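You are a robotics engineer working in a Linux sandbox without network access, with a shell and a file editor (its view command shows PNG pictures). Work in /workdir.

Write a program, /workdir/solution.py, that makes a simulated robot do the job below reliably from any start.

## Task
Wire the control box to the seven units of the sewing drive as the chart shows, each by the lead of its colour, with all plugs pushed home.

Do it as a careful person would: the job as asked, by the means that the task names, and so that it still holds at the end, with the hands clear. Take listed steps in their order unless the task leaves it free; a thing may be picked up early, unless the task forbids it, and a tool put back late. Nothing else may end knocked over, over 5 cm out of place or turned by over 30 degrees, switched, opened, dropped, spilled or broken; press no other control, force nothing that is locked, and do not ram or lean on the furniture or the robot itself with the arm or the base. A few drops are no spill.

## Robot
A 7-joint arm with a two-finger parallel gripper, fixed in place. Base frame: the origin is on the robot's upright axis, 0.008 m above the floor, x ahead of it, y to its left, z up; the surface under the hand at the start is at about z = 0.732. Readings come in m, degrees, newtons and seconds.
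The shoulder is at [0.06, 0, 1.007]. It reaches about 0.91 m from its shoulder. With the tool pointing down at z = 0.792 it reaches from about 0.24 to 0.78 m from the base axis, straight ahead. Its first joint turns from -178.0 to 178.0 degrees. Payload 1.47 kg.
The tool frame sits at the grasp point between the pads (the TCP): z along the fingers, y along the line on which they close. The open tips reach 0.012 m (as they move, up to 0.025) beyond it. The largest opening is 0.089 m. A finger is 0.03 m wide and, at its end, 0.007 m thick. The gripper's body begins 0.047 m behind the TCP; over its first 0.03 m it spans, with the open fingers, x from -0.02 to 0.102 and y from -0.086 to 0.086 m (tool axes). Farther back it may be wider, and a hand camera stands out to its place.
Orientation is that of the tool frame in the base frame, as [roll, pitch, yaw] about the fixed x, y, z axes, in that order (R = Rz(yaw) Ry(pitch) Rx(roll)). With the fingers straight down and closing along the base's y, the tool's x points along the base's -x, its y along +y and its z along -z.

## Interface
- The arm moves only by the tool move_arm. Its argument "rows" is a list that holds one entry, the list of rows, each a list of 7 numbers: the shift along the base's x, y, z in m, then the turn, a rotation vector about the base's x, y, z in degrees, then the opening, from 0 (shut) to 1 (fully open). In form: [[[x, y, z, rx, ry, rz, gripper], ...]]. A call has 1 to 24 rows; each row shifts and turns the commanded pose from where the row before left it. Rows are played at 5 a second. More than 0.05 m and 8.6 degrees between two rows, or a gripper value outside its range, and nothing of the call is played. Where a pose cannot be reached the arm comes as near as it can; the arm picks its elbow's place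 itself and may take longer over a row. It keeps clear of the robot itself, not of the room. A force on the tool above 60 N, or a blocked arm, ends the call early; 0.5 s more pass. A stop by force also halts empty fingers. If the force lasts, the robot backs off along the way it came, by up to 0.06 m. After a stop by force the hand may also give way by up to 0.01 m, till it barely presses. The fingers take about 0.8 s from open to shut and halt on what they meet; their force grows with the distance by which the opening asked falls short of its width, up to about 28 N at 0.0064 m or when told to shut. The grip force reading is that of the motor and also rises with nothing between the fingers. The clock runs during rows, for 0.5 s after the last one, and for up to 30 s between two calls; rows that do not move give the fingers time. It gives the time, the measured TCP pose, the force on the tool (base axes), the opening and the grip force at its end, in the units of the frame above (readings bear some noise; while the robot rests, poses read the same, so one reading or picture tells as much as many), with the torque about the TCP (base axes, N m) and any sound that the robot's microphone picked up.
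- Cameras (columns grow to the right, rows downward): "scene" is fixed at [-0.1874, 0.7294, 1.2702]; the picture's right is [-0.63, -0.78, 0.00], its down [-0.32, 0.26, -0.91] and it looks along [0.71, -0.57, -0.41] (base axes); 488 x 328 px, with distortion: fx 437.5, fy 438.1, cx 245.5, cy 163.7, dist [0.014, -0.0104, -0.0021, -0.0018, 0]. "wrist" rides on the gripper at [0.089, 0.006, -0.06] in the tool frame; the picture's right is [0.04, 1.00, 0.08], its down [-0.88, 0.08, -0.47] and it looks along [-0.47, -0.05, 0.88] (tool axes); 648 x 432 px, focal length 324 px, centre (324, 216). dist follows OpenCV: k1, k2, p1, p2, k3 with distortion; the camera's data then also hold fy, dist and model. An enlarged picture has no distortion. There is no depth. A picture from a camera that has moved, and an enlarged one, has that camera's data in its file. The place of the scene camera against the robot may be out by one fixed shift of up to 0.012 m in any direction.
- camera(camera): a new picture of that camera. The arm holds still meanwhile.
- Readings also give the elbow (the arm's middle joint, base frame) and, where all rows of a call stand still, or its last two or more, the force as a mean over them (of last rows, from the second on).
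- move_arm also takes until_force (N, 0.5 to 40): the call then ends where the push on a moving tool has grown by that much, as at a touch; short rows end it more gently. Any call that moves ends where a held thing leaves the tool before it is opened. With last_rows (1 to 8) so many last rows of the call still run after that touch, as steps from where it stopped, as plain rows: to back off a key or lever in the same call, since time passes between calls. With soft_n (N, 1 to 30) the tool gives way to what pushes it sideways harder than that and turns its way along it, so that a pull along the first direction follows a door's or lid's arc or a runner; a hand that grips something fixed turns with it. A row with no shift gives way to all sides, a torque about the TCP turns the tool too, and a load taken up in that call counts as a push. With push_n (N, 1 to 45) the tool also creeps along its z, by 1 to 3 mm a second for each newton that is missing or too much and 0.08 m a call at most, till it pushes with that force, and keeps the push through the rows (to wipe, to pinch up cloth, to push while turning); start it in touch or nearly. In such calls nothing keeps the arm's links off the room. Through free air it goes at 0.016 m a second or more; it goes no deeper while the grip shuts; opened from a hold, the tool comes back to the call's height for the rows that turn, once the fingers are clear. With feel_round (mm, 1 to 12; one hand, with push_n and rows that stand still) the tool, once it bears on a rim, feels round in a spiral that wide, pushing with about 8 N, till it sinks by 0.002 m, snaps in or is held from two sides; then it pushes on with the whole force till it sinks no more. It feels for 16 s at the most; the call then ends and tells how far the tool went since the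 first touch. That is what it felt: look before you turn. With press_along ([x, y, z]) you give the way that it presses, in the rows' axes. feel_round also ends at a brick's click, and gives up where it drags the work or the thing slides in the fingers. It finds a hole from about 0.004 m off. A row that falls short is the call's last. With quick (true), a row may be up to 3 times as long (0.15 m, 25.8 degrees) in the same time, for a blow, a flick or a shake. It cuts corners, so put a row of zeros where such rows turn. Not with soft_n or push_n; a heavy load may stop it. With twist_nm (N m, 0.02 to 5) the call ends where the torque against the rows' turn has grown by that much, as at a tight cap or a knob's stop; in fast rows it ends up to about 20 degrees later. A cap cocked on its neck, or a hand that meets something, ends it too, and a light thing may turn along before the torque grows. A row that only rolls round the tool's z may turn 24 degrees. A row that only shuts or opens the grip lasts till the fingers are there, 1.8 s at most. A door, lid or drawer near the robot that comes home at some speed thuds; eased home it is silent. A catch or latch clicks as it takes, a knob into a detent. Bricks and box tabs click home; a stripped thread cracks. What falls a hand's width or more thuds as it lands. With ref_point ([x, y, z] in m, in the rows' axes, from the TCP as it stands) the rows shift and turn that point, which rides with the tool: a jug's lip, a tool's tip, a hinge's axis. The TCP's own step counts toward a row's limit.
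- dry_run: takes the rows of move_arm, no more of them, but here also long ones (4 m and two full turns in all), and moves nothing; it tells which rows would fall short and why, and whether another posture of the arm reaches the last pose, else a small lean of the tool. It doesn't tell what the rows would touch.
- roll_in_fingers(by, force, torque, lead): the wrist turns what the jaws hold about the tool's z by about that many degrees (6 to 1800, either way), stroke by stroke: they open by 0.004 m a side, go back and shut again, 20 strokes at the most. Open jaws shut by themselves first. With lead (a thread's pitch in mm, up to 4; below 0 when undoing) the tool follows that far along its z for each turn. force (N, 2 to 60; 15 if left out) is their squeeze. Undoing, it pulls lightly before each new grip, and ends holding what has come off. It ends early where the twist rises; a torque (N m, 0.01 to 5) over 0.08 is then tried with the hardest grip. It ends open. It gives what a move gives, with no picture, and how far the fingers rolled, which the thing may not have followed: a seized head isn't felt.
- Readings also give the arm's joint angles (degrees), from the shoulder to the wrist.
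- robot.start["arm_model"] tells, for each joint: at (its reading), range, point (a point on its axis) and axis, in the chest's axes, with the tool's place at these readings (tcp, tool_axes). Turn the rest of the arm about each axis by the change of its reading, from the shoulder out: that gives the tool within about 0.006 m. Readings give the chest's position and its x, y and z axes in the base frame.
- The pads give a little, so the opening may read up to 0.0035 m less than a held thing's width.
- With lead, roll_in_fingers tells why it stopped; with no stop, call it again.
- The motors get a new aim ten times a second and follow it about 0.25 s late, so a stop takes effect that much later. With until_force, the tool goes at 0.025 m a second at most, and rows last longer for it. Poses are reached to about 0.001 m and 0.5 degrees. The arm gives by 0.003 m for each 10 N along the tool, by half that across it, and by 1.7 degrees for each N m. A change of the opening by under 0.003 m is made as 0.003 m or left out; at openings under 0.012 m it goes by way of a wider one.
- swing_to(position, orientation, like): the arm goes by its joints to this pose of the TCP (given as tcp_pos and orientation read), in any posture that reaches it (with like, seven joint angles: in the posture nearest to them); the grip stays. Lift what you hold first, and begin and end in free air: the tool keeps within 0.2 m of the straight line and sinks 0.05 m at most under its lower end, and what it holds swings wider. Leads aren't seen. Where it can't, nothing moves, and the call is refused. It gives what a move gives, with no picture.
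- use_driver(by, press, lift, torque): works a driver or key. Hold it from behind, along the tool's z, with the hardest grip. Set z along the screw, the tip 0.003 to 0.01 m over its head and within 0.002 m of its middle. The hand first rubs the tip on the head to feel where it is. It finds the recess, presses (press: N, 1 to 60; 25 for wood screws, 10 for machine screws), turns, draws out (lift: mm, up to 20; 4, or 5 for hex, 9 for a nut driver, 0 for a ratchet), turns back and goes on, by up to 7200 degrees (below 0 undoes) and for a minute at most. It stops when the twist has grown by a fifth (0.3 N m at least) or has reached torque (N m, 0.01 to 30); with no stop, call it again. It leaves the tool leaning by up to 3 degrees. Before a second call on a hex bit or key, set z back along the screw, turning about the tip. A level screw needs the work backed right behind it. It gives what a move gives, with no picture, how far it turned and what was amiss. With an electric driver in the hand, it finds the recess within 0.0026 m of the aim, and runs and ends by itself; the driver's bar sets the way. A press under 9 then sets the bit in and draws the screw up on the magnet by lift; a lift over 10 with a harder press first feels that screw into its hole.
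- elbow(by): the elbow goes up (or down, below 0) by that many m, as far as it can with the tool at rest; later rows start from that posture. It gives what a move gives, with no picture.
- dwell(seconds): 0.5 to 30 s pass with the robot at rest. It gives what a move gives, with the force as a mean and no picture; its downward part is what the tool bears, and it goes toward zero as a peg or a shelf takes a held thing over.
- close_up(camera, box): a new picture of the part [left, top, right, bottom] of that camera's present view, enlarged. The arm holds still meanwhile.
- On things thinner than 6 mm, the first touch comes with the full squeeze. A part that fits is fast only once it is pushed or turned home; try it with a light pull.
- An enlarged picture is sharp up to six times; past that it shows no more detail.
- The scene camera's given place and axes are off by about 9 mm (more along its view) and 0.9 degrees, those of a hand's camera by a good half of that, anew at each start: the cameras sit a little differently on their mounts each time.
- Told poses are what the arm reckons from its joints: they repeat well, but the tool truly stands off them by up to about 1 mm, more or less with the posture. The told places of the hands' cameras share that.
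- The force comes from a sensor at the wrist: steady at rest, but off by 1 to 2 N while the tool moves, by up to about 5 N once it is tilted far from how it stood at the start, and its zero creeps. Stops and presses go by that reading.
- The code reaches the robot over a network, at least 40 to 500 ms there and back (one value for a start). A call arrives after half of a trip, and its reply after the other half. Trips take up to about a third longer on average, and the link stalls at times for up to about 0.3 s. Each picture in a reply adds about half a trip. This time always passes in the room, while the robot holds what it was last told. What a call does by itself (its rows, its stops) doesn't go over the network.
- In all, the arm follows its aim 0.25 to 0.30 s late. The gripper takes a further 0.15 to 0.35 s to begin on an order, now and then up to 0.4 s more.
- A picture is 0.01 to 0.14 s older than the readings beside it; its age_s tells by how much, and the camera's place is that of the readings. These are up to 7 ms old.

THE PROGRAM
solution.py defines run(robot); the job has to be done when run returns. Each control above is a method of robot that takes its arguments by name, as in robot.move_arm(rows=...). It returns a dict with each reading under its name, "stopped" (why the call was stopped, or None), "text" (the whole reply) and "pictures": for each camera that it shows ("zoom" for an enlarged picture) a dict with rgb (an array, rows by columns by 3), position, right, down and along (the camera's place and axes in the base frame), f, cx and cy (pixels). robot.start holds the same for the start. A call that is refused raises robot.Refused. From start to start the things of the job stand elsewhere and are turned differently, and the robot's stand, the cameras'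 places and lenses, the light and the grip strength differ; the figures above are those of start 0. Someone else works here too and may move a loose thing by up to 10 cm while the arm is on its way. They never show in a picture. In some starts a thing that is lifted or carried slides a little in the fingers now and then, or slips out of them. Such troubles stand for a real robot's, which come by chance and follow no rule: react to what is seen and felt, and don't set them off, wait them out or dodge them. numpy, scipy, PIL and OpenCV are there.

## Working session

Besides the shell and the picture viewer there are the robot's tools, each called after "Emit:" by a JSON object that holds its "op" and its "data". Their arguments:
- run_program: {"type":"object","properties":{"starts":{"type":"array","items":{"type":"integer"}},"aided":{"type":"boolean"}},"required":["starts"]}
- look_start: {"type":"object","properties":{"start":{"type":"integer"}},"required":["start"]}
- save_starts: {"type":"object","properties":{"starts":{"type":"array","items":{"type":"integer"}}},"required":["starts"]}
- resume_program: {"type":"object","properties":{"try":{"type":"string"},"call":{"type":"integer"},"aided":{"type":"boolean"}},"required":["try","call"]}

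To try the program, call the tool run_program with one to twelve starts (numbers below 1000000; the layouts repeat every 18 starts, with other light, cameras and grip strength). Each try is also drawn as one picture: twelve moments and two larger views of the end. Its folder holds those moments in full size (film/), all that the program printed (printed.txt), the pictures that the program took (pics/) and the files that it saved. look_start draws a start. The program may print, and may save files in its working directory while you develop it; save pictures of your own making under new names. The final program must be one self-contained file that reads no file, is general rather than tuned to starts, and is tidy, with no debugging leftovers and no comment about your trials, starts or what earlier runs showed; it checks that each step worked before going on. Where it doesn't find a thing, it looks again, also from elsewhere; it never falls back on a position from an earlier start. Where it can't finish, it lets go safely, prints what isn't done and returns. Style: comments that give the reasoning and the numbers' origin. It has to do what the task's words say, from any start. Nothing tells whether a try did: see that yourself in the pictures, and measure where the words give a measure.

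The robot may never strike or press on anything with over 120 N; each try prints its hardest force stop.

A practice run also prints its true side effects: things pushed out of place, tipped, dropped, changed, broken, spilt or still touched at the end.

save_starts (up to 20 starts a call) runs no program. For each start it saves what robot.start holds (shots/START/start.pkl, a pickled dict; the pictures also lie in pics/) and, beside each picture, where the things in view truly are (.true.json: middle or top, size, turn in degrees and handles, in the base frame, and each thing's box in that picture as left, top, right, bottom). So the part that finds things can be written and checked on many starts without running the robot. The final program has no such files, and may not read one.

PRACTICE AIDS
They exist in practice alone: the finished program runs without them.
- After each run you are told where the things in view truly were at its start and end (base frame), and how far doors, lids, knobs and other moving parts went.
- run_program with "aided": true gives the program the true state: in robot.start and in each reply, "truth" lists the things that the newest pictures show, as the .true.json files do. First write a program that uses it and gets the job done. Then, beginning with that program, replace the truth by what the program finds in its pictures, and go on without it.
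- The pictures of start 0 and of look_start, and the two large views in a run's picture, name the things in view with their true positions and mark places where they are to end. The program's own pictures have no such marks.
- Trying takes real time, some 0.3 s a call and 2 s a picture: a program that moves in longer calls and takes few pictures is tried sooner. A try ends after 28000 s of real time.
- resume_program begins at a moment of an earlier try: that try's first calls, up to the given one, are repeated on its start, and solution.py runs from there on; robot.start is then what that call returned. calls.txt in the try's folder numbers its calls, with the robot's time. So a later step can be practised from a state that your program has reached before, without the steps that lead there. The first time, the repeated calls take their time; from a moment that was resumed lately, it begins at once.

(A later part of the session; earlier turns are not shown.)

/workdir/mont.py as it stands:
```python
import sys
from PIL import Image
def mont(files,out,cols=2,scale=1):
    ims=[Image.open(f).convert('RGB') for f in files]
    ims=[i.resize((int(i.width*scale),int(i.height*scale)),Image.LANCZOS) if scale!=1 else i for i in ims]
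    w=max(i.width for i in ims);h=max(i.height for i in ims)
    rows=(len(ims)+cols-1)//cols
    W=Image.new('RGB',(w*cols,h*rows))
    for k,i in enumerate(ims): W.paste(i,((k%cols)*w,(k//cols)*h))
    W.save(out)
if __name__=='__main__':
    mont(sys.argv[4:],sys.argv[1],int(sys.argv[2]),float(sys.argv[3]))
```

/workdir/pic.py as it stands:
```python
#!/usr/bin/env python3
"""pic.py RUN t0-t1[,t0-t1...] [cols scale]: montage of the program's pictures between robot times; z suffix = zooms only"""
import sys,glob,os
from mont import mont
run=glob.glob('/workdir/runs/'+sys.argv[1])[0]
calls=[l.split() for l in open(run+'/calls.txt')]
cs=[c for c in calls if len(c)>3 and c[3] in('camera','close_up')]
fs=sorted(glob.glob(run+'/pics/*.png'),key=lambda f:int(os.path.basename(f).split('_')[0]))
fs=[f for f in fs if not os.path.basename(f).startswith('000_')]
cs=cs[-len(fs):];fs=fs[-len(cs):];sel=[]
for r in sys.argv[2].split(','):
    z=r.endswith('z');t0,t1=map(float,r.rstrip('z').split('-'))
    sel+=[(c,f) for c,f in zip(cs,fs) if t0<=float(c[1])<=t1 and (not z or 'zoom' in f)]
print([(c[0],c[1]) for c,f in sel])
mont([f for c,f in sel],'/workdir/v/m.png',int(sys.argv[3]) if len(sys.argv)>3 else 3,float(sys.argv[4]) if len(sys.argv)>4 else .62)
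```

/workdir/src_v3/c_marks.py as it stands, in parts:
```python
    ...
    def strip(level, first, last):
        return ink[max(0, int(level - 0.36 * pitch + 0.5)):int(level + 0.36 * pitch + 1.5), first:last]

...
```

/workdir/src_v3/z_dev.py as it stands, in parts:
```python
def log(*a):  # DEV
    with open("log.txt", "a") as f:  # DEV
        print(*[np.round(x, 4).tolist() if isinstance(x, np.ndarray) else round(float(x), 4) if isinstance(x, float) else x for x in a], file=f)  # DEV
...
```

View /workdir/v/m.png

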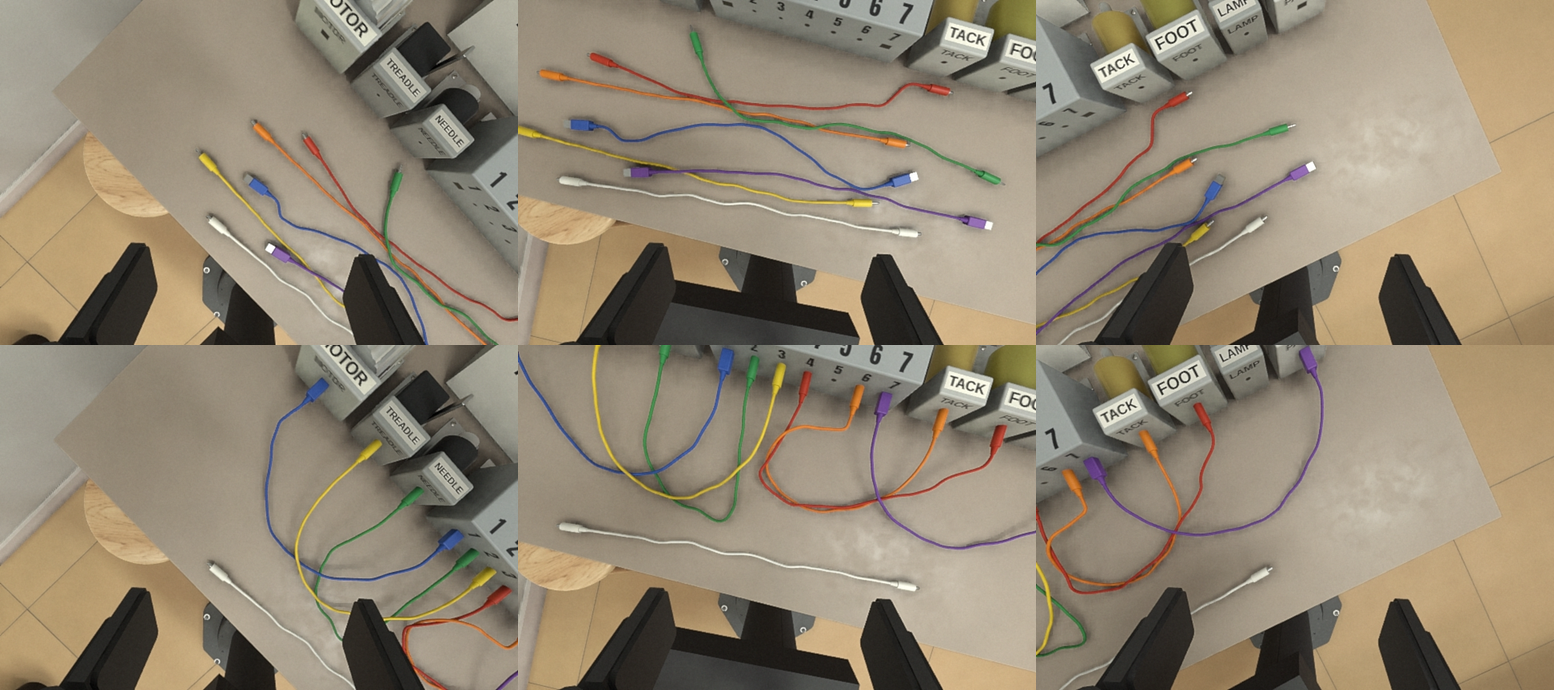

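```bash
cd /workdir && grep -v '^seated\|^truth\|^stock' runs/022_start9/log.txt | awk '/===== 2047.3/,0' | cut -c1-230 | sed 's/M \[[^]]*\]//' | head -120
```

```text
===== 2047.3 port 3 yellow
    mv 2051.7 [0.5285, 0.1089, 0.8777] [179.8, -0.2, -33.3] F [0.7, 0.3, 1.7]  w 0.0204 [-25, 11, 39, 122, -9, 50, 53]   {'stops so far': 2}
    swing 2053.4 [0.5287, 0.1089, 0.8782] [-180.0, 0.1, -33.3] F [0.5, 0.8, 1.3]  w 0.0204 [16, 8, -3, 122, 1, 50, 46]   {'stops so far': 2}
    mv 2054.2 [0.5287, 0.1088, 0.8779] [179.9, 0.1, -33.3] F [0.7, 1.0, 1.5]  w 0.0204 [16, 8, -3, 122, 1, 50, 46]   {'stops so far': 2}
close yellow []
close yellow []
by cord [0.1361, 0.1852, 0.0022] [0.0057, -0.0998, 0.0] [0.0417, 0.0386, 0.003] -11.201 -0.0818 0.0226
    mv 2058.3 [0.4195, 0.2002, 0.843] [-179.8, -0.1, -113.5] F [0.5, 0.1, 2.0]  w 0.0143 [27, 0, 2, 139, 0, 41, 143]   {'stops so far': 2}
    mv 2059.3 [0.4198, 0.2002, 0.8134] [-179.9, -0.1, -113.5] F [0.1, 0.4, 1.5]  w 0.0143 [27, 4, 2, 140, -1, 35, 143]   {'stops so far': 2}
    mv 2061.9 [0.42, 0.1999, 0.7716] [-179.9, -0.1, -113.4] F [-0.9, 0.1, 4.7]  w 0.0143 [27, 11, 2, 141, -1, 28, 143] {'until_force': 3} stopped in row 2: the force on the tool changed by {'stops so far': 2}
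spread 0.0037
    mv 2062.9 [0.4198, 0.1999, 0.772] [-179.9, -0.1, -113.5] F [0.0, 0.7, 2.7]  w 0.0143 [27, 11, 2, 141, -1, 28, 143]   {'stops so far': 2}
    mv 2064.5 [0.4198, 0.1999, 0.7719] [-179.9, -0.1, -113.5] F [0.1, 0.7, 1.9]  w 0.0405 [27, 11, 2, 141, -1, 28, 143]   {'stops so far': 2}
    mv 2065.5 [0.4197, 0.1998, 0.7779] [-179.9, -0.1, -113.5] F [0.4, 0.9, 1.9]  w 0.0405 [27, 10, 2, 141, -1, 29, 143]   {'stops so far': 2}
    mv 2067.2 [0.4197, 0.1999, 0.7779] [-179.9, -0.1, -113.5] F [0.5, 0.8, 2.0]  w 0.0143 [27, 10, 2, 141, -1, 29, 143]   {'stops so far': 2}
    mv 2068.4 [0.4198, 0.2003, 0.7702] [-179.9, -0.1, -113.4] F [0.5, 0.8, 1.9]  w 0.0143 [27, 11, 2, 141, -1, 28, 143] {'until_force': 3} stopped in row 2: the force on the tool changed by {'stops so far': 2}
spread 0.0023
    mv 2069.4 [0.4194, 0.2, 0.7692] [-179.9, -0.1, -113.5] F [0.7, 0.6, 1.9]  w 0.0143 [27, 11, 2, 141, -1, 28, 143]   {'stops so far': 2}
    mv 2070.8 [0.4196, 0.2, 0.7693] [-179.8, -0.1, -113.5] F [1.5, 0.7, 2.0]  w 0.0405 [27, 11, 2, 141, -1, 28, 144]   {'stops so far': 2}
    mv 2071.8 [0.4195, 0.1999, 0.7759] [-179.8, -0.1, -113.5] F [1.0, 0.6, 2.0]  w 0.0405 [27, 10, 2, 141, -1, 29, 143]   {'stops so far': 2}
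    mv 2073.4 [0.4195, 0.1999, 0.7759] [-179.8, -0.1, -113.5] F [0.6, 0.7, 2.0]  w 0.0143 [27, 10, 2, 141, -1, 29, 143]   {'stops so far': 2}
    mv 2074.7 [0.4199, 0.1999, 0.7687] [-179.9, -0.1, -113.5] F [0.1, 0.3, 2.7]  w 0.0143 [27, 11, 2, 141, -1, 27, 143] {'until_force': 3} stopped in row 2: the force on the tool changed by {'stops so far': 2}
    mv 2075.7 [0.4199, 0.1999, 0.7687] [-179.9, -0.1, -113.5] F [0.4, 0.4, 2.0]  w 0.0143 [27, 11, 2, 141, -1, 27, 143]   {'stops so far': 2}
    mv 2077.3 [0.4199, 0.1999, 0.7687] [-179.9, -0.1, -113.5] F [0.5, 0.2, 1.8]  w 0.0027 [27, 11, 2, 141, -1, 27, 143]   {'stops so far': 2}
take 0 0 False height 0.0008 width 0.0027 wanted 0.0075
    mv 2080.1 [0.4195, 0.1998, 0.8187] [-179.9, -0.1, -113.5] F [0.4, 0.7, 1.4]  w 0.0027 [27, 4, 2, 140, 0, 36, 143] {'until_force': 14}  {'stops so far': 2}
    mv 2084.9 [0.5195, 0.1993, 0.8195] [-180.0, -0.2, -124.6] F [0.7, 0.5, 1.8]  w 0.0027 [25, 18, -1, 120, 0, 42, 148] {'until_force': 14}  {'stops so far': 2}
    mv 2087.8 [0.5191, 0.1999, 0.7702] [-180.0, -0.2, -124.6] F [-0.1, 0.6, 2.0]  w 0.0027 [25, 24, -2, 121, 1, 35, 148] {'until_force': 3}  {'stops so far': 2}
    mv 2089.3 [0.5191, 0.1999, 0.7702] [-180.0, -0.2, -124.6] F [0.2, 0.6, 1.8]  w 0.0187 [25, 24, -2, 121, 1, 35, 148]   {'stops so far': 2}
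    mv 2091.4 [0.5201, 0.1999, 0.8001] [-180.0, -0.1, -124.6] F [0.1, 0.9, 1.7]  w 0.0187 [25, 20, -2, 121, 1, 39, 148] {'until_force': 5}  {'stops so far': 2}
    mv 2095.3 [0.5197, 0.2, 0.8779] [-180.0, -0.2, -124.6] F [0.4, 0.3, 1.6]  w 0.0187 [26, 12, -2, 118, 0, 51, 148] {'until_force': 5}  {'stops so far': 2}
    mv 2099.5 [0.5185, 0.1076, 0.8777] [-179.5, -0.1, -10.9] F [2.4, 8.1, -0.6]  w 0.0204 [11, 6, 2, 125, 0, 48, 24]   {'stops so far': 2}
close yellow []
close yellow [([-0.0733, 0.1624, 0.006], -68, 0.48, ''), ([-0.0119, 0.1854, 0.006], 109, 0.47, '')]
plan 7 False (7, 0, 313) 0
by body 209.0 159 0.02 [-0.0586, 0.1372, 0.006] -20.0 0.0182
    mv 2103.8 [0.4791, 0.128, 0.8656] [178.8, -5.1, 50.4] F [10.2, 17.9, 1.6]  w 0.019 [11, -1, 6, 137, 3, 39, -36]  stopped in row 11: the force on the tool passed it {'stops so far': '3, the hardest at 69 N
    mv 2106.0 [0.4651, 0.1294, 0.8492] [177.1, -9.4, 51.1] F [12.5, 18.8, 1.8]  w 0.0187 [11, -3, 6, 145, 6, 29, -39]  stopped in row 3: the force on the tool passed its {'stops so far': '4, the hardest at 97
    mv 2107.2 [0.4664, 0.1326, 0.8469] [176.8, -10.1, 51.3] F [6.8, 10.2, 1.4]  w 0.0187 [12, -2, 6, 145, 7, 27, -40] {'until_force': 3} stopped in row 1: the force on the tool changed by {'stops so far': '4,
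    mv 2108.2 [0.4661, 0.1313, 0.8472] [176.6, -10.4, 51.5] F [8.9, 13.5, 1.6]  w 0.0187 [12, -3, 6, 146, 7, 27, -40]   {'stops so far': '4, the hardest at 97 N'}
    mv 2109.2 [0.4651, 0.131, 0.8474] [176.6, -10.5, 51.4] F [10.0, 15.4, 1.3]  w 0.0187 [12, -3, 6, 146, 7, 27, -40]   {'stops so far': '4, the hardest at 97 N'}
    mv 2110.2 [0.4648, 0.1305, 0.8477] [176.5, -10.6, 51.4] F [11.1, 16.7, 1.4]  w 0.0187 [12, -3, 6, 146, 8, 27, -40]   {'stops so far': '4, the hardest at 97 N'}
    mv 2111.2 [0.4648, 0.1303, 0.8475] [176.5, -10.7, 51.4] F [11.4, 17.1, 1.2]  w 0.0187 [12, -3, 6, 146, 8, 27, -40]   {'stops so far': '4, the hardest at 97 N'}
    mv 2112.2 [0.4648, 0.1302, 0.8485] [176.5, -10.7, 51.4] F [11.8, 17.1, 1.1]  w 0.0187 [12, -3, 6, 146, 8, 27, -40]   {'stops so far': '4, the hardest at 97 N'}
    mv 2118.0 [0.4639, 0.1312, 0.8483] [176.5, -10.9, 51.9] F [11.9, 19.6, 1.3]  w 0.0037 [12, -4, 6, 146, 8, 26, -41]   {'stops so far': '4, the hardest at 97 N'}
take 0 0 True height 0.079 width 0.0037 wanted 0.0117
    mv 2120.8 [0.4687, 0.1358, 0.8501] [175.7, -12.4, 52.7] F [2.6, 3.3, 0.6]  w 0.0184 [12, -3, 6, 146, 9, 24, -42]   {'out of reach, approached as far as the arm can': "row 1 (row 1: the arm can't take that p
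    mv 2122.0 [0.4679, 0.136, 0.856] [175.6, -12.6, 52.8] F [3.8, 6.1, 0.1]  w 0.0184 [12, -4, 6, 146, 9, 25, -43] {'until_force': 5} stopped in row 1: the force on the tool changed by {'stops so far': '4, th
SNAG [-8.7, -12.7, -1.7]
    mv 2123.1 [0.4683, 0.1349, 0.8569] [175.4, -12.9, 52.6] F [4.7, 6.9, -0.6]  w 0.0184 [12, -5, 6, 147, 9, 25, -42] {'until_force': 8} stopped in row 1: the force on the tool changed by {'stops so far': '4,
    mv 2124.6 [0.4693, 0.138, 0.8675] [175.6, -13.1, 52.7] F [4.3, 5.7, -0.4]  w 0.0184 [12, -6, 6, 146, 10, 27, -42] {'until_force': 5} stopped in row 1: the force on the tool changed by {'stops so far': '4, t
SNAG [-8.2, -13.1, -2.2]
    mv 2125.8 [0.469, 0.1375, 0.8683] [175.4, -13.4, 52.9] F [4.6, 7.0, -1.2]  w 0.0184 [12, -6, 5, 146, 10, 26, -43] {'until_force': 8} stopped in row 1: the force on the tool changed by {'stops so far': '4,
    mv 2127.3 [0.4706, 0.1408, 0.8801] [175.2, -14.0, 53.0] F [4.5, 6.8, -1.2]  w 0.0184 [12, -8, 6, 146, 10, 28, -43] {'until_force': 5} stopped in row 1: the force on the tool changed by {'stops so far': '4
SNAG [-8.0, -12.0, -3.0]
    mv 2128.6 [0.4696, 0.1407, 0.8799] [174.9, -14.3, 53.3] F [5.3, 7.4, -1.6]  w 0.0184 [13, -8, 6, 146, 10, 27, -43] {'until_force': 8} stopped in row 1: the force on the tool changed by {'stops so far': '4, 
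    mv 2129.9 [0.4714, 0.1434, 0.8894] [174.9, -14.6, 53.2] F [5.0, 6.7, -1.4]  w 0.0184 [13, -9, 6, 145, 10, 29, -42] {'until_force': 5} stopped in row 1: the force on the tool changed by {'stops so far': '4,
SNAG [-7.5, -12.1, -3.2]
    mv 2131.2 [0.471, 0.1429, 0.8897] [174.6, -14.9, 53.5] F [5.2, 7.8, -2.2]  w 0.0184 [13, -9, 6, 146, 10, 28, -43] {'until_force': 8} stopped in row 1: the force on the tool changed by {'stops so far': '4,
    mv 2132.4 [0.472, 0.1468, 0.8963] [174.5, -15.1, 53.4] F [4.4, 6.0, -1.6]  w 0.0184 [13, -10, 6, 145, 10, 29, -42] {'until_force': 5} stopped in row 1: the force on the tool changed by {'stops so far': '4, 
SNAG [-8.1, -12.8, -3.4]
    mv 2133.7 [0.471, 0.1461, 0.896] [174.3, -15.3, 53.6] F [5.6, 7.5, -2.2]  w 0.0184 [13, -10, 6, 146, 10, 29, -43] {'until_force': 8} stopped in row 1: the force on the tool changed by {'stops so far': '4,
    mv 2135.0 [0.4723, 0.1487, 0.9027] [174.2, -15.8, 53.7] F [5.0, 6.6, -2.3]  w 0.0184 [13, -10, 6, 145, 10, 29, -42] {'until_force': 5} stopped in row 1: the force on the tool changed by {'stops so far': '4,
SNAG [-7.5, -12.2, -4.1]
    mv 2136.2 [0.472, 0.1479, 0.9022] [174.0, -16.0, 53.9] F [4.9, 7.7, -3.0]  w 0.0184 [13, -11, 6, 146, 11, 29, -43] {'until_force': 8} stopped in row 1: the force on the tool changed by {'stops so far': '4
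    mv 2137.4 [0.4725, 0.1506, 0.9073] [173.7, -16.5, 54.0] F [5.0, 7.1, -2.7]  w 0.0184 [13, -11, 6, 145, 11, 29, -43] {'until_force': 5} stopped in row 1: the force on the tool changed by {'stops so far': '4
SNAG [-7.5, -11.7, -4.5]
    mv 2138.7 [0.4718, 0.1495, 0.9061] [173.6, -16.7, 54.2] F [5.2, 8.1, -3.2]  w 0.0184 [14, -11, 6, 146, 11, 28, -43] {'until_force': 8} stopped in row 1: the force on the tool changed by {'stops so far': '
    mv 2139.9 [0.4726, 0.1519, 0.9116] [173.4, -17.2, 54.3] F [5.4, 7.4, -3.1]  w 0.0184 [14, -12, 6, 146, 11, 29, -43] {'until_force': 5} stopped in row 1: the force on the tool changed by {'stops so far': '
SNAG [-7.1, -11.4, -4.9]
    mv 2141.2 [0.4719, 0.1511, 0.9097] [173.2, -17.6, 54.4] F [5.4, 8.0, -3.3]  w 0.0184 [14, -12, 5, 146, 12, 28, -44] {'until_force': 8} stopped in row 1: the force on the tool changed by {'stops so far': '
    mv 2142.4 [0.4732, 0.1533, 0.9144] [173.2, -17.6, 54.4] F [5.0, 6.1, -2.5]  w 0.0184 [14, -12, 6, 146, 12, 29, -43] {'until_force': 5} stopped in row 1: the force on the tool changed by {'stops so far': '4,
    mv 2144.8 [0.4705, 0.1433, 0.8983] [173.1, -15.4, 70.7] F [10.2, 15.4, -5.5]  w 0.0163 [17, -10, 0, 145, 16, 31, -65]  stopped in row 5: the force on the tool passed its {'stops so far': '5, the hardest a
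    mv 2147.1 [0.4692, 0.1406, 0.889] [172.6, -13.0, 82.9] F [12.0, 19.3, -0.2]  w 0.0197 [18, -8, -2, 143, 16, 34, -78]  stopped in row 4: the force on the tool passed its {'stops so far': '6, the hardest at
close yellow []
close yellow [([-0.0505, 0.0407, 0.006], 143, 0.47, '')]
plan 7 False None 0
by body 192.0 124 0.008 [-0.0848, 0.1286, 0.006] 0.0 0.0182
    mv 2153.4 [0.5222, -0.0045, 0.8493] [-160.8, -27.8, -49.1] F [0.8, 0.3, 1.3]  w 0.0187 [-30, 2, 21, 144, -86, 3, 121]   {'stops so far': '6, the hardest at 97 N'}
    mv 2154.4 [0.5224, -0.0042, 0.8185] [-160.8, -27.7, -49.1] F [0.5, 0.4, 1.5]  w 0.0187 [-29, 9, 21, 140, -108, 5, 142]   {'stops so far': '6, the hardest at 97 N'}
    mv 2157.2 [0.5304, 0.0053, 0.7756] [-160.9, -27.6, -49.1] F [0.6, 0.4, 2.0]  w 0.0187 [-30, 18, 25, 136, -121, 12, 155] {'until_force': 3} stopped in row 3: the force on the tool changed by {'stops so far
    mv 2158.6 [0.5305, 0.0053, 0.7757] [-160.8, -27.6, -49.1] F [0.7, 0.7, 1.8]  w 0.0139 [-30, 18, 25, 136, -121, 12, 155]   {'stops so far': '6, the hardest at 97 N'}
    mv 2159.6 [0.5304, 0.0049, 0.7751] [-160.8, -27.6, -49.1] F [0.6, 0.5, 1.7]  w 0.0139 [-30, 18, 25, 136, -121, 12, 155] {'until_force': 3} stopped in row 2: the force on the tool changed by {'stops so far
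    mv 2160.6 [0.5304, 0.0049, 0.7751] [-160.8, -27.6, -49.1] F [0.6, 0.4, 1.8]  w 0.0139 [-30, 18, 25, 136, -121, 12, 155]   {'stops so far': '6, the hardest at 97 N'}
    mv 2162.0 [0.5298, 0.0055, 0.7751] [-160.8, -27.6, -49.2] F [-1.6, 0.7, 1.4]  w 0.0024 [-30, 18, 25, 136, -121, 12, 155]   {'stops so far': '6, the hardest at 97 N'}
take 30 16 False height 0.0002 width 0.0024 wanted 0.0117
    mv 2163.4 [0.5312, 0.0049, 0.7757] [-160.8, -27.7, -49.2] F [1.2, 0.1, 2.7]  w 0.0184 [-30, 18, 25, 136, -121, 12, 155]   {'stops so far': '6, the hardest at 97 N'}
    mv 2165.4 [0.5254, -0.0007, 0.804] [-160.8, -27.6, -49.2] F [0.6, 0.2, 1.0]  w 0.0184 [-30, 12, 23, 138, -113, 7, 148] {'until_force': 5}  {'stops so far': '6, the hardest at 97 N'}
    mv 2169.2 [0.5252, -0.0008, 0.8778] [-160.8, -27.6, -49.2] F [0.4, 0.5, 1.4]  w 0.0184 [-27, -4, 20, 149, -56, 3, 94] {'until_force': 5}  {'stops so far': '6, the hardest at 97 N'}
    mv 2174.4 [0.5388, -0.0122, 0.8779] [-175.3, -8.5, 86.4] F [1.0, 0.2, 1.6]  w 0.0184 [18, 12, -24, 117, 16, 57, -102]   {'stops so far': '6, the hardest at 97 N'}
    mv 2177.0 [0.5435, -0.0165, 0.8783] [179.8, -0.1, 140.0] F [0.3, 0.4, 1.4]  w 0.0184 [16, 9, -19, 122, 4, 50, -145]   {'stops so far': '6, the hardest at 97 N'}
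close yellow []
close yellow []
    mv 2178.7 [0.5439, -0.0164, 0.9029] [179.7, 0.0, 140.0] F [0.9, 0.6, 1.4]  w 0.0187 [16, 7, -19, 120, 3, 53, -144]   {'stops so far': '6, the hardest at 97 N'}
    mv 2183.9 [0.4048, -0.1771, 0.9886] [-179.7, -18.1, 9.0] F [0.4, 0.6, 1.6]  w 0.0887 [-8, -29, -23, 144, 0, 50, -39]   {'stops so far': '6, the hardest at 97 N'}
    mv 2186.1 [0.3606, -0.2285, 1.0156] [-179.8, -23.8, -32.5] F [0.5, 0.2, 1.2]  w 0.0887 [-27, -38, -10, 150, -6, 44, 0]   {'stops so far': '6, the hardest at 97 N'}
    mv 2188.6 [0.3692, 0.0533, 1.016] [-179.8, -23.9, 8.2] F [0.6, 0.4, 1.4]  w 0.0887 [3, -54, 6, 158, 7, 52, -4]   {'stops so far': '6, the hardest at 97 N'}
    mv 2191.1 [0.4037, 0.3471, 1.0159] [-180.0, -23.7, 40.7] F [0.5, 0.8, 1.1]  w 0.0887 [17, -16, 28, 132, 9, 39, -1]   {'stops so far': '6, the hardest at 97 N'}
===== 2191.1 port 3 yellow
    mv 2196.2 [0.529, 0.1084, 0.8785] [180.0, -0.1, -33.3] F [0.4, 0.5, 1.9]  w 0.0197 [-5, 9, 19, 122, -4, 49, 49]   {'stops so far': '6, the hardest at 97 N'}
close yellow []
close yellow []
by cord [0.0473, 0.0929, 0.0022] [-0.0057, 0.0998, 0.0] [0.0445, 0.0969, 0.003] -14.739 -0.0103 0.0542
    mv 2199.3 [0.5081, 0.106, 0.8441] [179.9, 0.1, 14.9] F [0.7, 0.2, 1.7]  w 0.0143 [-8, 9, 22, 129, -5, 43, 2]   {'stops so far': '6, the hardest at 97 N'}
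    mv 2200.3 [0.5072, 0.1063, 0.8136] [179.9, 0.1, 14.9] F [0.4, 0.4, 2.1]  w 0.0143 [-8, 13, 21, 130, -8, 38, 4]   {'stops so far': '6, the hardest at 97 N'}
    mv 2203.1 [0.5073, 0.1064, 0.7685] [180.0, 0.1, 14.9] F [0.1, 0.5, 2.4]  w 0.0143 [-8, 20, 21, 130, -13, 32, 8] {'until_force': 3} stopped in row 3: the force on the tool changed by {'stops so far': '6, the
    mv 2204.1 [0.5074, 0.1063, 0.7685] [179.9, 0.1, 14.9] F [0.5, 0.6, 1.8]  w 0.0143 [-8, 20, 21, 130, -13, 32, 8]   {'stops so far': '6, the hardest at 97 N'}
    mv 2205.5 [0.5074, 0.1063, 0.7685] [179.9, 0.1, 14.9] F [0.5, 0.6, 1.7]  w 0.0 [-8, 20, 21, 130, -13, 32, 8]   {'stops so far': '6, the hardest at 97 N'}
take 0 0 False height 0.0006 width 0.0 wanted 0.0075
    mv 2206.9 [0.5073, 0.1063, 0.7685] [179.9, 0.1, 14.9] F [0.5, 0.5, 1.6]  w 0.015 [-8, 20, 21, 130, -13, 32, 8]   {'stops so far': '6, the hardest at 97 N'}
    mv 2208.9 [0.5071, 0.106, 0.7991] [179.9, 0.1, 14.8] F [0.4, 0.4, 1.5]  w 0.015 [-10, 15, 23, 130, -10, 36, 6] {'until_force': 5}  {'stops so far': '6, the hardest at 97 N'}
    mv 2212.8 [0.507, 0.1064, 0.8783] [179.9, 0.1, 14.9] F [0.7, 0.4, 1.4]  w 0.015 [-11, 5, 24, 127, -3, 48, 1] {'until_force': 5}  {'stops so far': '6, the hardest at 97 N'}
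    mv 2215.1 [0.5296, 0.1092, 0.8783] [-180.0, 0.0, -33.3] F [0.9, 0.8, 1.9]  w 0.0201 [-7, 9, 20, 122, -4, 50, 50]   {'stops so far': '6, the hardest at 97 N'}
close yellow []
close yellow []
    mv 2216.8 [0.5287, 0.1087, 0.903] [-180.0, 0.0, -33.3] F [0.6, 0.5, 1.8]  w 0.0201 [-7, 7, 20, 120, -3, 53, 48]   {'stops so far': '6, the hardest at 97 N'}
    mv 2220.4 [0.403, 0.3474, 1.0147] [179.9, -23.7, 40.7] F [0.7, 0.6, 1.6]  w 0.0887 [16, -16, 28, 132, 9, 39, -1]   {'stops so far': '6, the hardest at 97 N'}
    mv 2222.9 [0.3672, 0.0535, 1.0147] [-179.7, -23.9, 8.3] F [0.5, 0.9, 1.4]  w 0.0887 [2, -55, 7, 159, 8, 52, -5]   {'stops so far': '6, the hardest at 97 N'}
    mv 2225.6 [0.3598, -0.2297, 1.0148] [-179.9, -23.4, -32.5] F [0.8, 0.2, 1.4]  w 0.0887 [-27, -38, -10, 150, -6, 44, 0]   {'stops so far': '6, the hardest at 97 N'}
===== 2225.6 port 3 yellow
```

```bash
cd /workdir && python3 pic.py 022_start9 2040-2200 4 .6
```

```text
[('1341', '2042.5'), ('1345', '2047.3'), ('1349', '2054.3'), ('1350', '2054.6'), ('1373', '2099.6'), ('1374', '2099.9'), ('1404', '2147.1'), ('1405', '2147.5'), ('1418', '2177.1'), ('1419', '2177.4'), ('1423', '2186.2'), ('1425', '2188.7'), ('1427', '2191.2'), ('1429', '2196.3'), ('1430', '2196.6')]
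```

View /workdir/v/m.png

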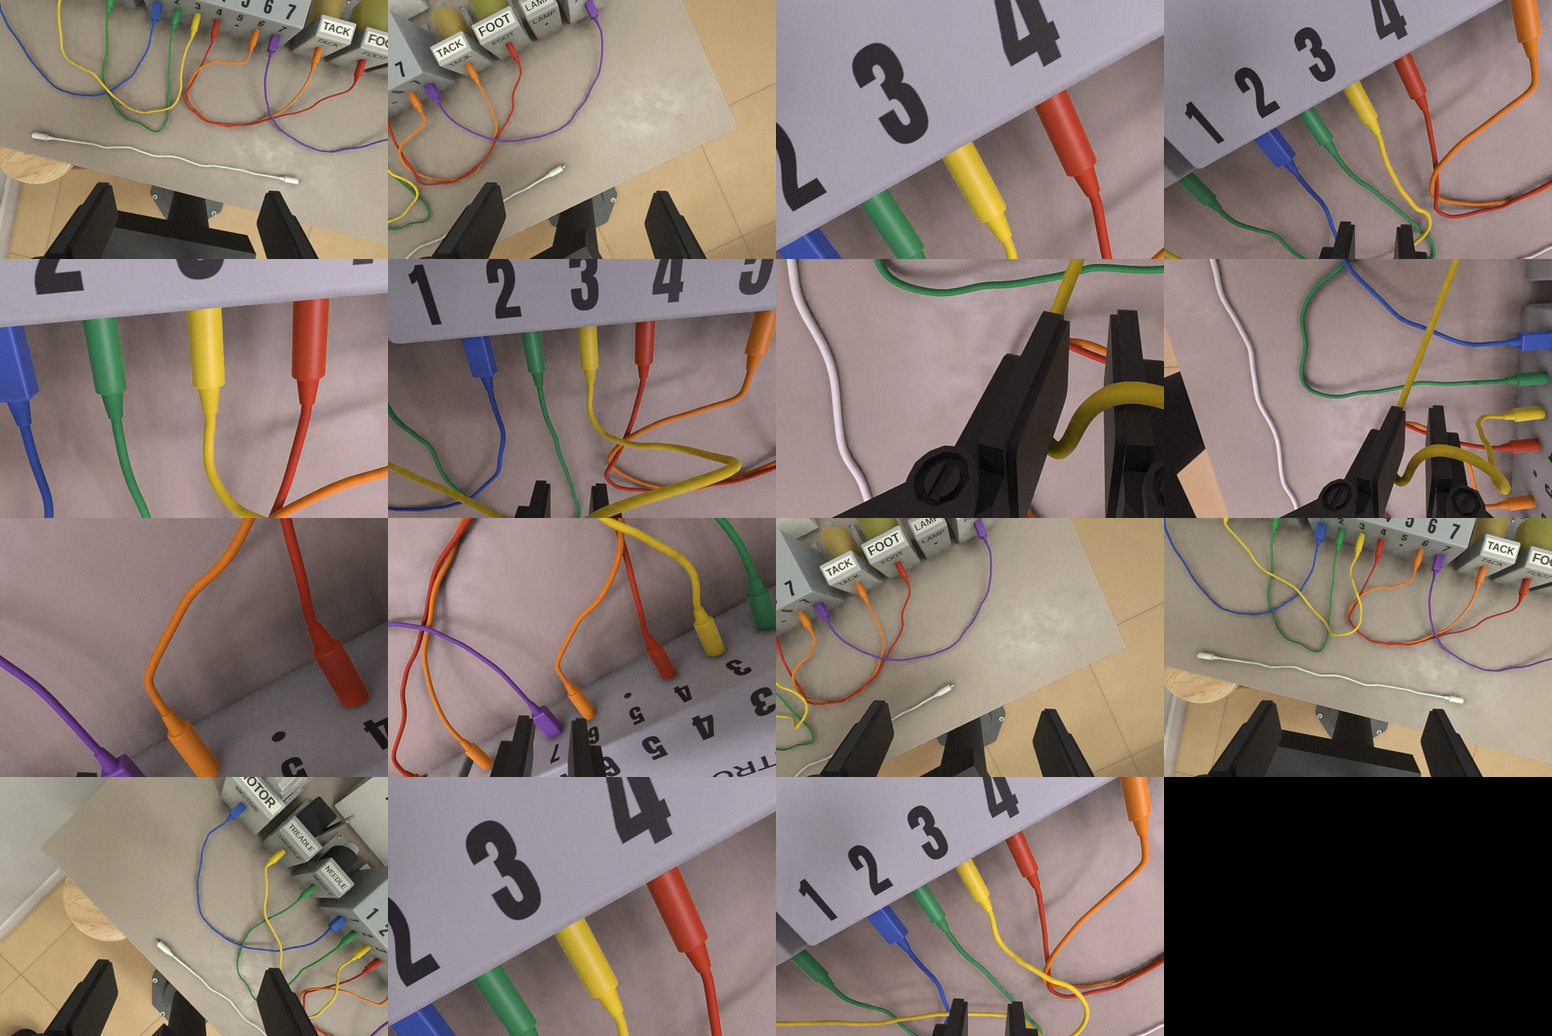

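```bash
cd /workdir && grep -v '^    \|^stock\|^seated\|^truth\|^profile' runs/022_start15/log.txt | awk '/===== 584.4/,/===== 1608/' | cut -c1-160 | grep -v '^close white' | head -130
```

```text
===== 584.4 the unit for port 1 blue
close blue [([0.3817, 0.1825, 0.006], 91, 0.99, '')]
plan 7 False (7, 0, 0) 0
take 7 0 False height 0.0004 width 0.014 wanted 0.0139
plug in the unit for port 1 blue [0.0201, -0.0, 0.024] 7 0.0
held blue [-0.32, -0.54, 0.5] 0.5 0.6674
RESULT the unit for port 1 blue True
===== 669.4 port 1 blue
close blue [([-0.0545, 0.1728, 0.006], -88, 0.81, '')]
plan 7 False (7, 0, 179) 43
by cord [0.0902, 0.1717, 0.0022] [0.1358, -0.0847, 0.0] [0.0985, 0.1558, 0.006] -19.981 0.0091 0.0072
take 0 0 False height 0.0007 width 0.0036 wanted 0.0075
close blue []
close blue []
===== 725.7 port 1 blue
close blue [([0.0102, 0.1275, 0.006], -107, 0.84, '')]
plan 7 False (7, 0, 117) 36
by cord [0.0915, 0.102, 0.0022] [0.0877, 0.0819, 0.0] [0.1114, 0.1328, 0.006] 59.7351 0.0228 0.0036
take 0 0 False height 0.0003 width 0.0036 wanted 0.0075
close blue []
close blue []
===== 781.2 port 5 white
plan 7 False (7, 0, 0) 0
take 7 0 False height 0.0004 width 0.0112 wanted 0.0112
plug in port 5 white [0.021, -0.0, 0.0241] 7 0.0
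held white [0.88, -0.5, -1.0] -0.5 0.5607
RESULT port 5 white True
===== 869.8 port 1 blue
close blue [([0.0514, 0.1357, 0.006], -14, 0.98, 'E')]
plan 7 True (7, 0, 121) 0
by cord [0.0839, 0.2021, 0.0022] [0.1358, -0.0847, 0.0] [0.1533, 0.1528, 0.006] -60.0 0.0118 0.015
spread 0.0037
take 0 0 False height 0.0004 width 0.0032 wanted 0.0075
close blue [([0.1287, 0.1813, 0.006], 156, 0.98, 'E')]
plan 7 True (7, 0, 48) 0
by body 42.0 2 -0.016 [0.1388, 0.1549, 0.006] -40.0 0.0232
take 0 0 False height 0.0004 width 0.0112 wanted 0.0113
close blue [([0.1348, 0.1585, 0.006], 142, 0.62, 'E')]
plan 7 True (7, 0, 0) 0
TURN
take 0 28 False height -0.0003 width 0.0137 wanted 0.016
close blue [([0.1372, 0.1574, 0.006], 143, 0.99, 'E')]
plan 7 True (7, 0, 0) 0
TURN
take 0 -28 False height 0.0009 width 0.014 wanted 0.016
close blue [([0.1335, 0.1602, 0.006], 147, 0.98, 'E')]
plan 7 True (7, 0, 0) 0
TURN
take 0 28 False height 0.0008 width 0.014 wanted 0.016
close blue [([0.1355, 0.1624, 0.006], 146, 0.99, 'E')]
plan 7 True (7, 0, 0) 0
TURN
take 0 -28 False height 0.0006 width 0.014 wanted 0.016
close blue [([0.1318, 0.166, 0.006], 149, 0.99, 'E')]
===== 1095.3 port 1 blue
close blue [([0.1313, 0.1661, 0.006], 149, 0.97, 'E')]
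plan 7 True (7, 0, 0) 0
TURN
take 0 28 False height -0.0006 width 0.014 wanted 0.016
close blue [([0.1324, 0.1667, 0.006], 149, 0.99, 'E')]
plan 7 True (7, 0, 0) 0
TURN
take 0 -28 False height 0.0006 width 0.014 wanted 0.016
close blue [([0.1274, 0.1697, 0.006], 151, 0.97, 'E')]
plan 7 True (7, 0, 0) 0
TURN
take 0 28 False height -0.0004 width 0.014 wanted 0.016
close blue [([0.1298, 0.1695, 0.006], 150, 1.0, 'E')]
plan 7 True (7, 0, 0) 0
TURN
take 0 -28 False height 0.0005 width 0.0137 wanted 0.016
close blue [([0.1252, 0.1724, 0.006], 152, 0.99, 'E')]
plan 7 True (7, 0, 0) 0
TURN
take 0 28 False height -0.0005 width 0.014 wanted 0.016
close blue [([0.1274, 0.1736, 0.006], 151, 0.99, 'E')]
plan 7 True (7, 0, 0) 0
TURN
take 0 -28 False height 0.0006 width 0.014 wanted 0.016
close blue [([0.1222, 0.1753, 0.006], 153, 0.98, 'E')]
===== 1299.1 the unit for port 5 white
plan 7 False (7, 0, 0) 0
take 7 0 False height 0.0005 width 0.0112 wanted 0.0112
plug in the unit for port 5 white [0.0205, -0.0, 0.0241] 7 0.0
held white [-0.04, -0.25, 0.0] -0.5 0.5899
RESULT the unit for port 5 white True
===== 1378.5 port 1 blue
close blue [([0.1227, 0.1755, 0.006], 153, 0.99, 'E')]
plan 7 True (7, 0, 0) 0
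TURN
take 0 28 False height -0.0004 width 0.014 wanted 0.016
close blue [([0.1241, 0.1756, 0.006], 153, 1.0, 'E')]
plan 7 True (7, 0, 0) 0
TURN
spread 0.0036
spread 0.0037
take 0 -28 False height 0.0008 width 0.014 wanted 0.016
close blue [([0.1199, 0.1782, 0.006], 155, 0.97, 'E')]
plan 7 True (7, 0, 0) 0
TURN
take 0 28 False height -0.0005 width 0.014 wanted 0.016
close blue [([0.121, 0.1788, 0.006], 155, 0.99, 'E')]
plan 7 True (7, 0, 0) 0
TURN
spread 0.004
spread 0.0039
take 0 -28 False height 0.0039 width 0.0012 wanted 0.016
close blue [([0.1171, 0.1786, 0.006], 155, 0.96, 'E')]
plan 7 True (7, 0, 0) 2
TURN
take 0 28 False height -0.0006 width 0.014 wanted 0.016
close blue [([0.1194, 0.1788, 0.006], 154, 1.0, 'E')]
plan 7 True (7, 0, 0) 0
TURN
spread 0.0036
spread 0.0038
take 0 -28 False height 0.004 width 0.0044 wanted 0.016
close blue [([0.1169, 0.1784, 0.006], 154, 0.98, 'E')]
===== 1608.1 the unit for port 3 yellow
```

```bash
cd /workdir && python3 pic.py 022_start15 584-600z,664-780z,866-870,870-1095z 4 .6
```

```text
[('342', '590.4'), ('395', '675.7'), ('408', '709.3'), ('409', '710.1'), ('421', '735.4'), ('434', '767.1'), ('435', '767.8'), ('489', '867.0'), ('493', '876.0'), ('511', '916.9'), ('525', '953.1'), ('540', '981.9'), ('557', '1016.9'), ('574', '1048.7'), ('591', '1082.3')]
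```

View /workdir/v/m.png

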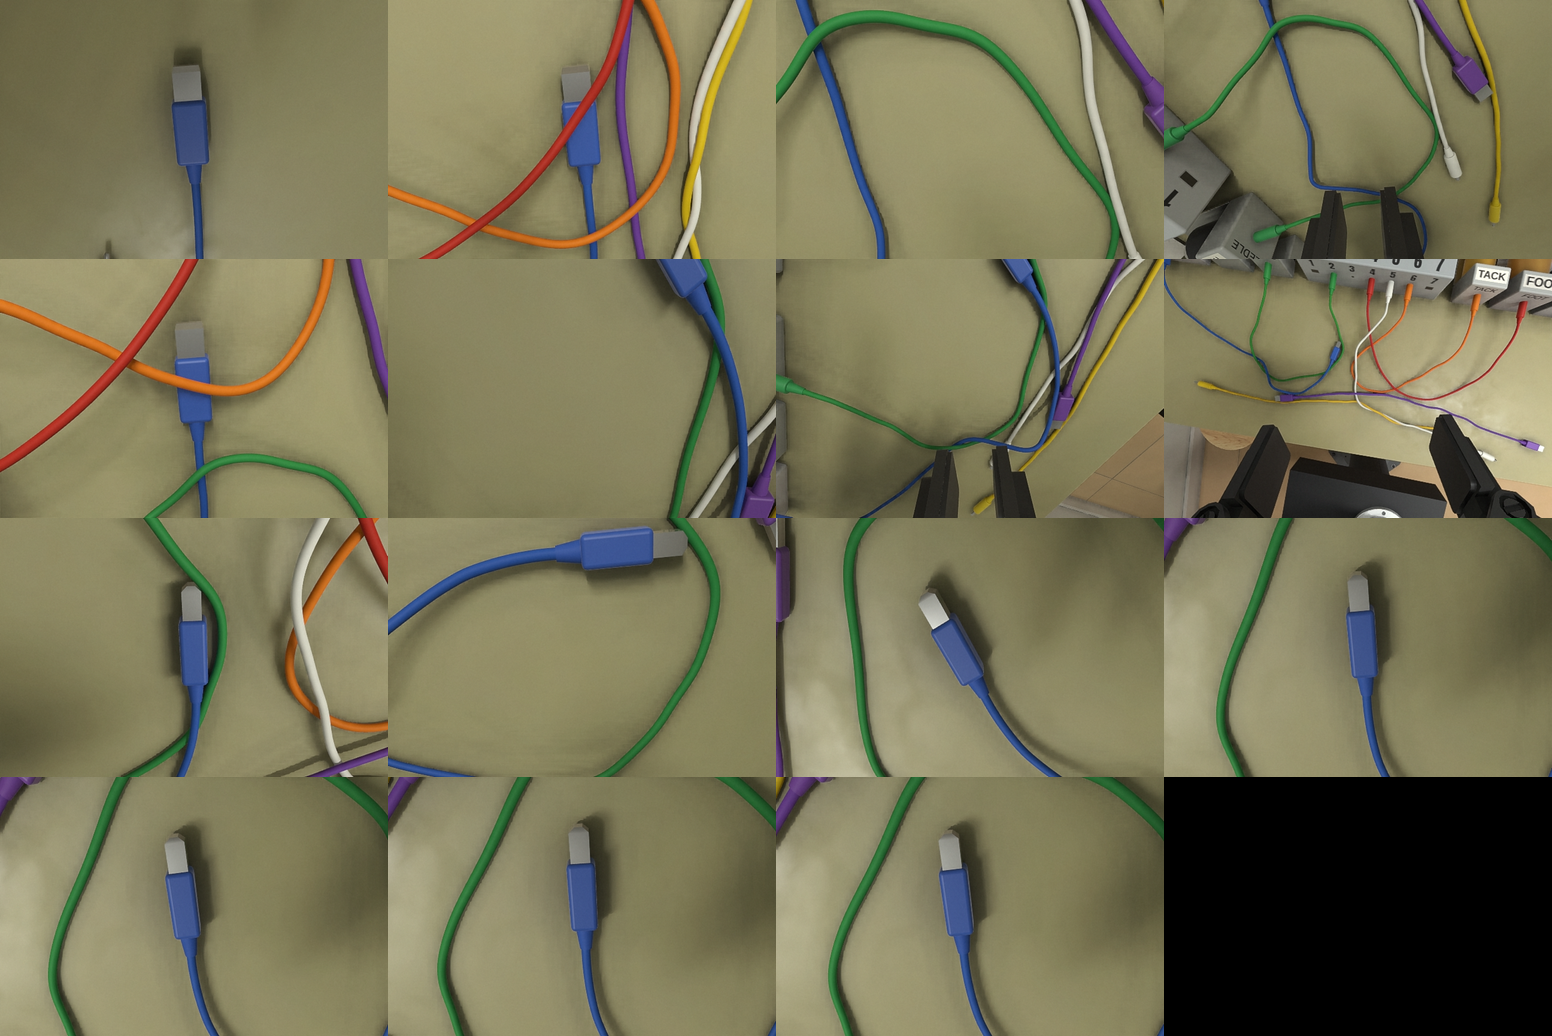

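```bash
cd /workdir && python3 - <<'EOF'
import re,glob
for r in sorted(glob.glob('runs/022_start*')):
    T=[eval(l[6:]) for l in open(r+'/log.txt') if l.startswith('truth')]
    last={}
    for t in T[-5:]:
        for n,c,y in t: last[(n,round(c[0],2),round(c[1],2))]=y
    print(r,last)
prev=None
for l in open('runs/022_start16/log.txt'):
    if l.startswith('truth'):
        b=[(c[:2],y) for n,c,y in eval(l[6:]) if n=='b']
        if len(b)==2 and b!=prev: print(b);prev=b
    elif 'blue' in l and l.startswith(('=====','RESULT')): print(l.strip())
EOF
```

```text
runs/022_start0 {('b', 0.56, 0.47): -87.0, ('b', 0.58, 0.2): -87.0}
runs/022_start10 {('b', 0.25, 0.72): -47.0, ('b', 0.43, 0.53): -47.0}
runs/022_start11 {('b', 0.03, 0.77): -39.0, ('b', 0.23, 0.59): -40.0}
runs/022_start13 {('b', 0.15, 0.79): -44.0, ('b', 0.34, 0.6): -45.0}
runs/022_start14 {('b', 0.19, 0.66): -44.0, ('b', 0.39, 0.47): -44.0}
runs/022_start15 {('b', 0.54, 0.49): -87.0, ('b', 0.34, 0.29): 20.0}
runs/022_start16 {('b', 0.69, 0.37): 85.0, ('b', 0.67, 0.1): 85.0}
runs/022_start17 {('b', 0.73, -0.01): -129.0, ('b', 0.56, -0.22): -130.0}
runs/022_start3 {('b', 0.61, 0.53): -90.0, ('b', 0.61, 0.26): -91.0}
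runs/022_start5 {('b', 0.61, 0.51): -92.0, ('b', 0.59, 0.24): -92.0}
runs/022_start6 {('b', 0.31, 0.7): -50.0, ('b', 0.48, 0.49): -50.0}
runs/022_start9 {('b', 0.61, 0.43): -94.0, ('b', 0.59, 0.16): -93.0}
[([0.558, 0.417], -9.0), ([0.465, -0.089], 169.0)]
[([0.558, 0.417], -9.0), ([0.467, -0.088], 174.0)]
[([0.558, 0.417], -9.0), ([0.466, -0.088], 175.0)]
[([0.558, 0.417], -9.0), ([0.462, -0.087], 174.0)]
[([0.558, 0.417], -9.0), ([0.461, -0.088], 162.0)]
[([0.57, 0.403], 169.0), ([0.512, -0.104], 11.0)]
[([0.612, 0.468], 127.0), ([0.439, 0.082], 38.0)]
===== 851.9 the unit for port 1 blue
RESULT the unit for port 1 blue True
[([0.692, 0.372], 85.0), ([0.438, 0.081], 28.0)]
===== 929.9 port 1 blue
RESULT port 1 blue True
[([0.692, 0.372], 85.0), ([0.668, 0.101], 85.0)]
```

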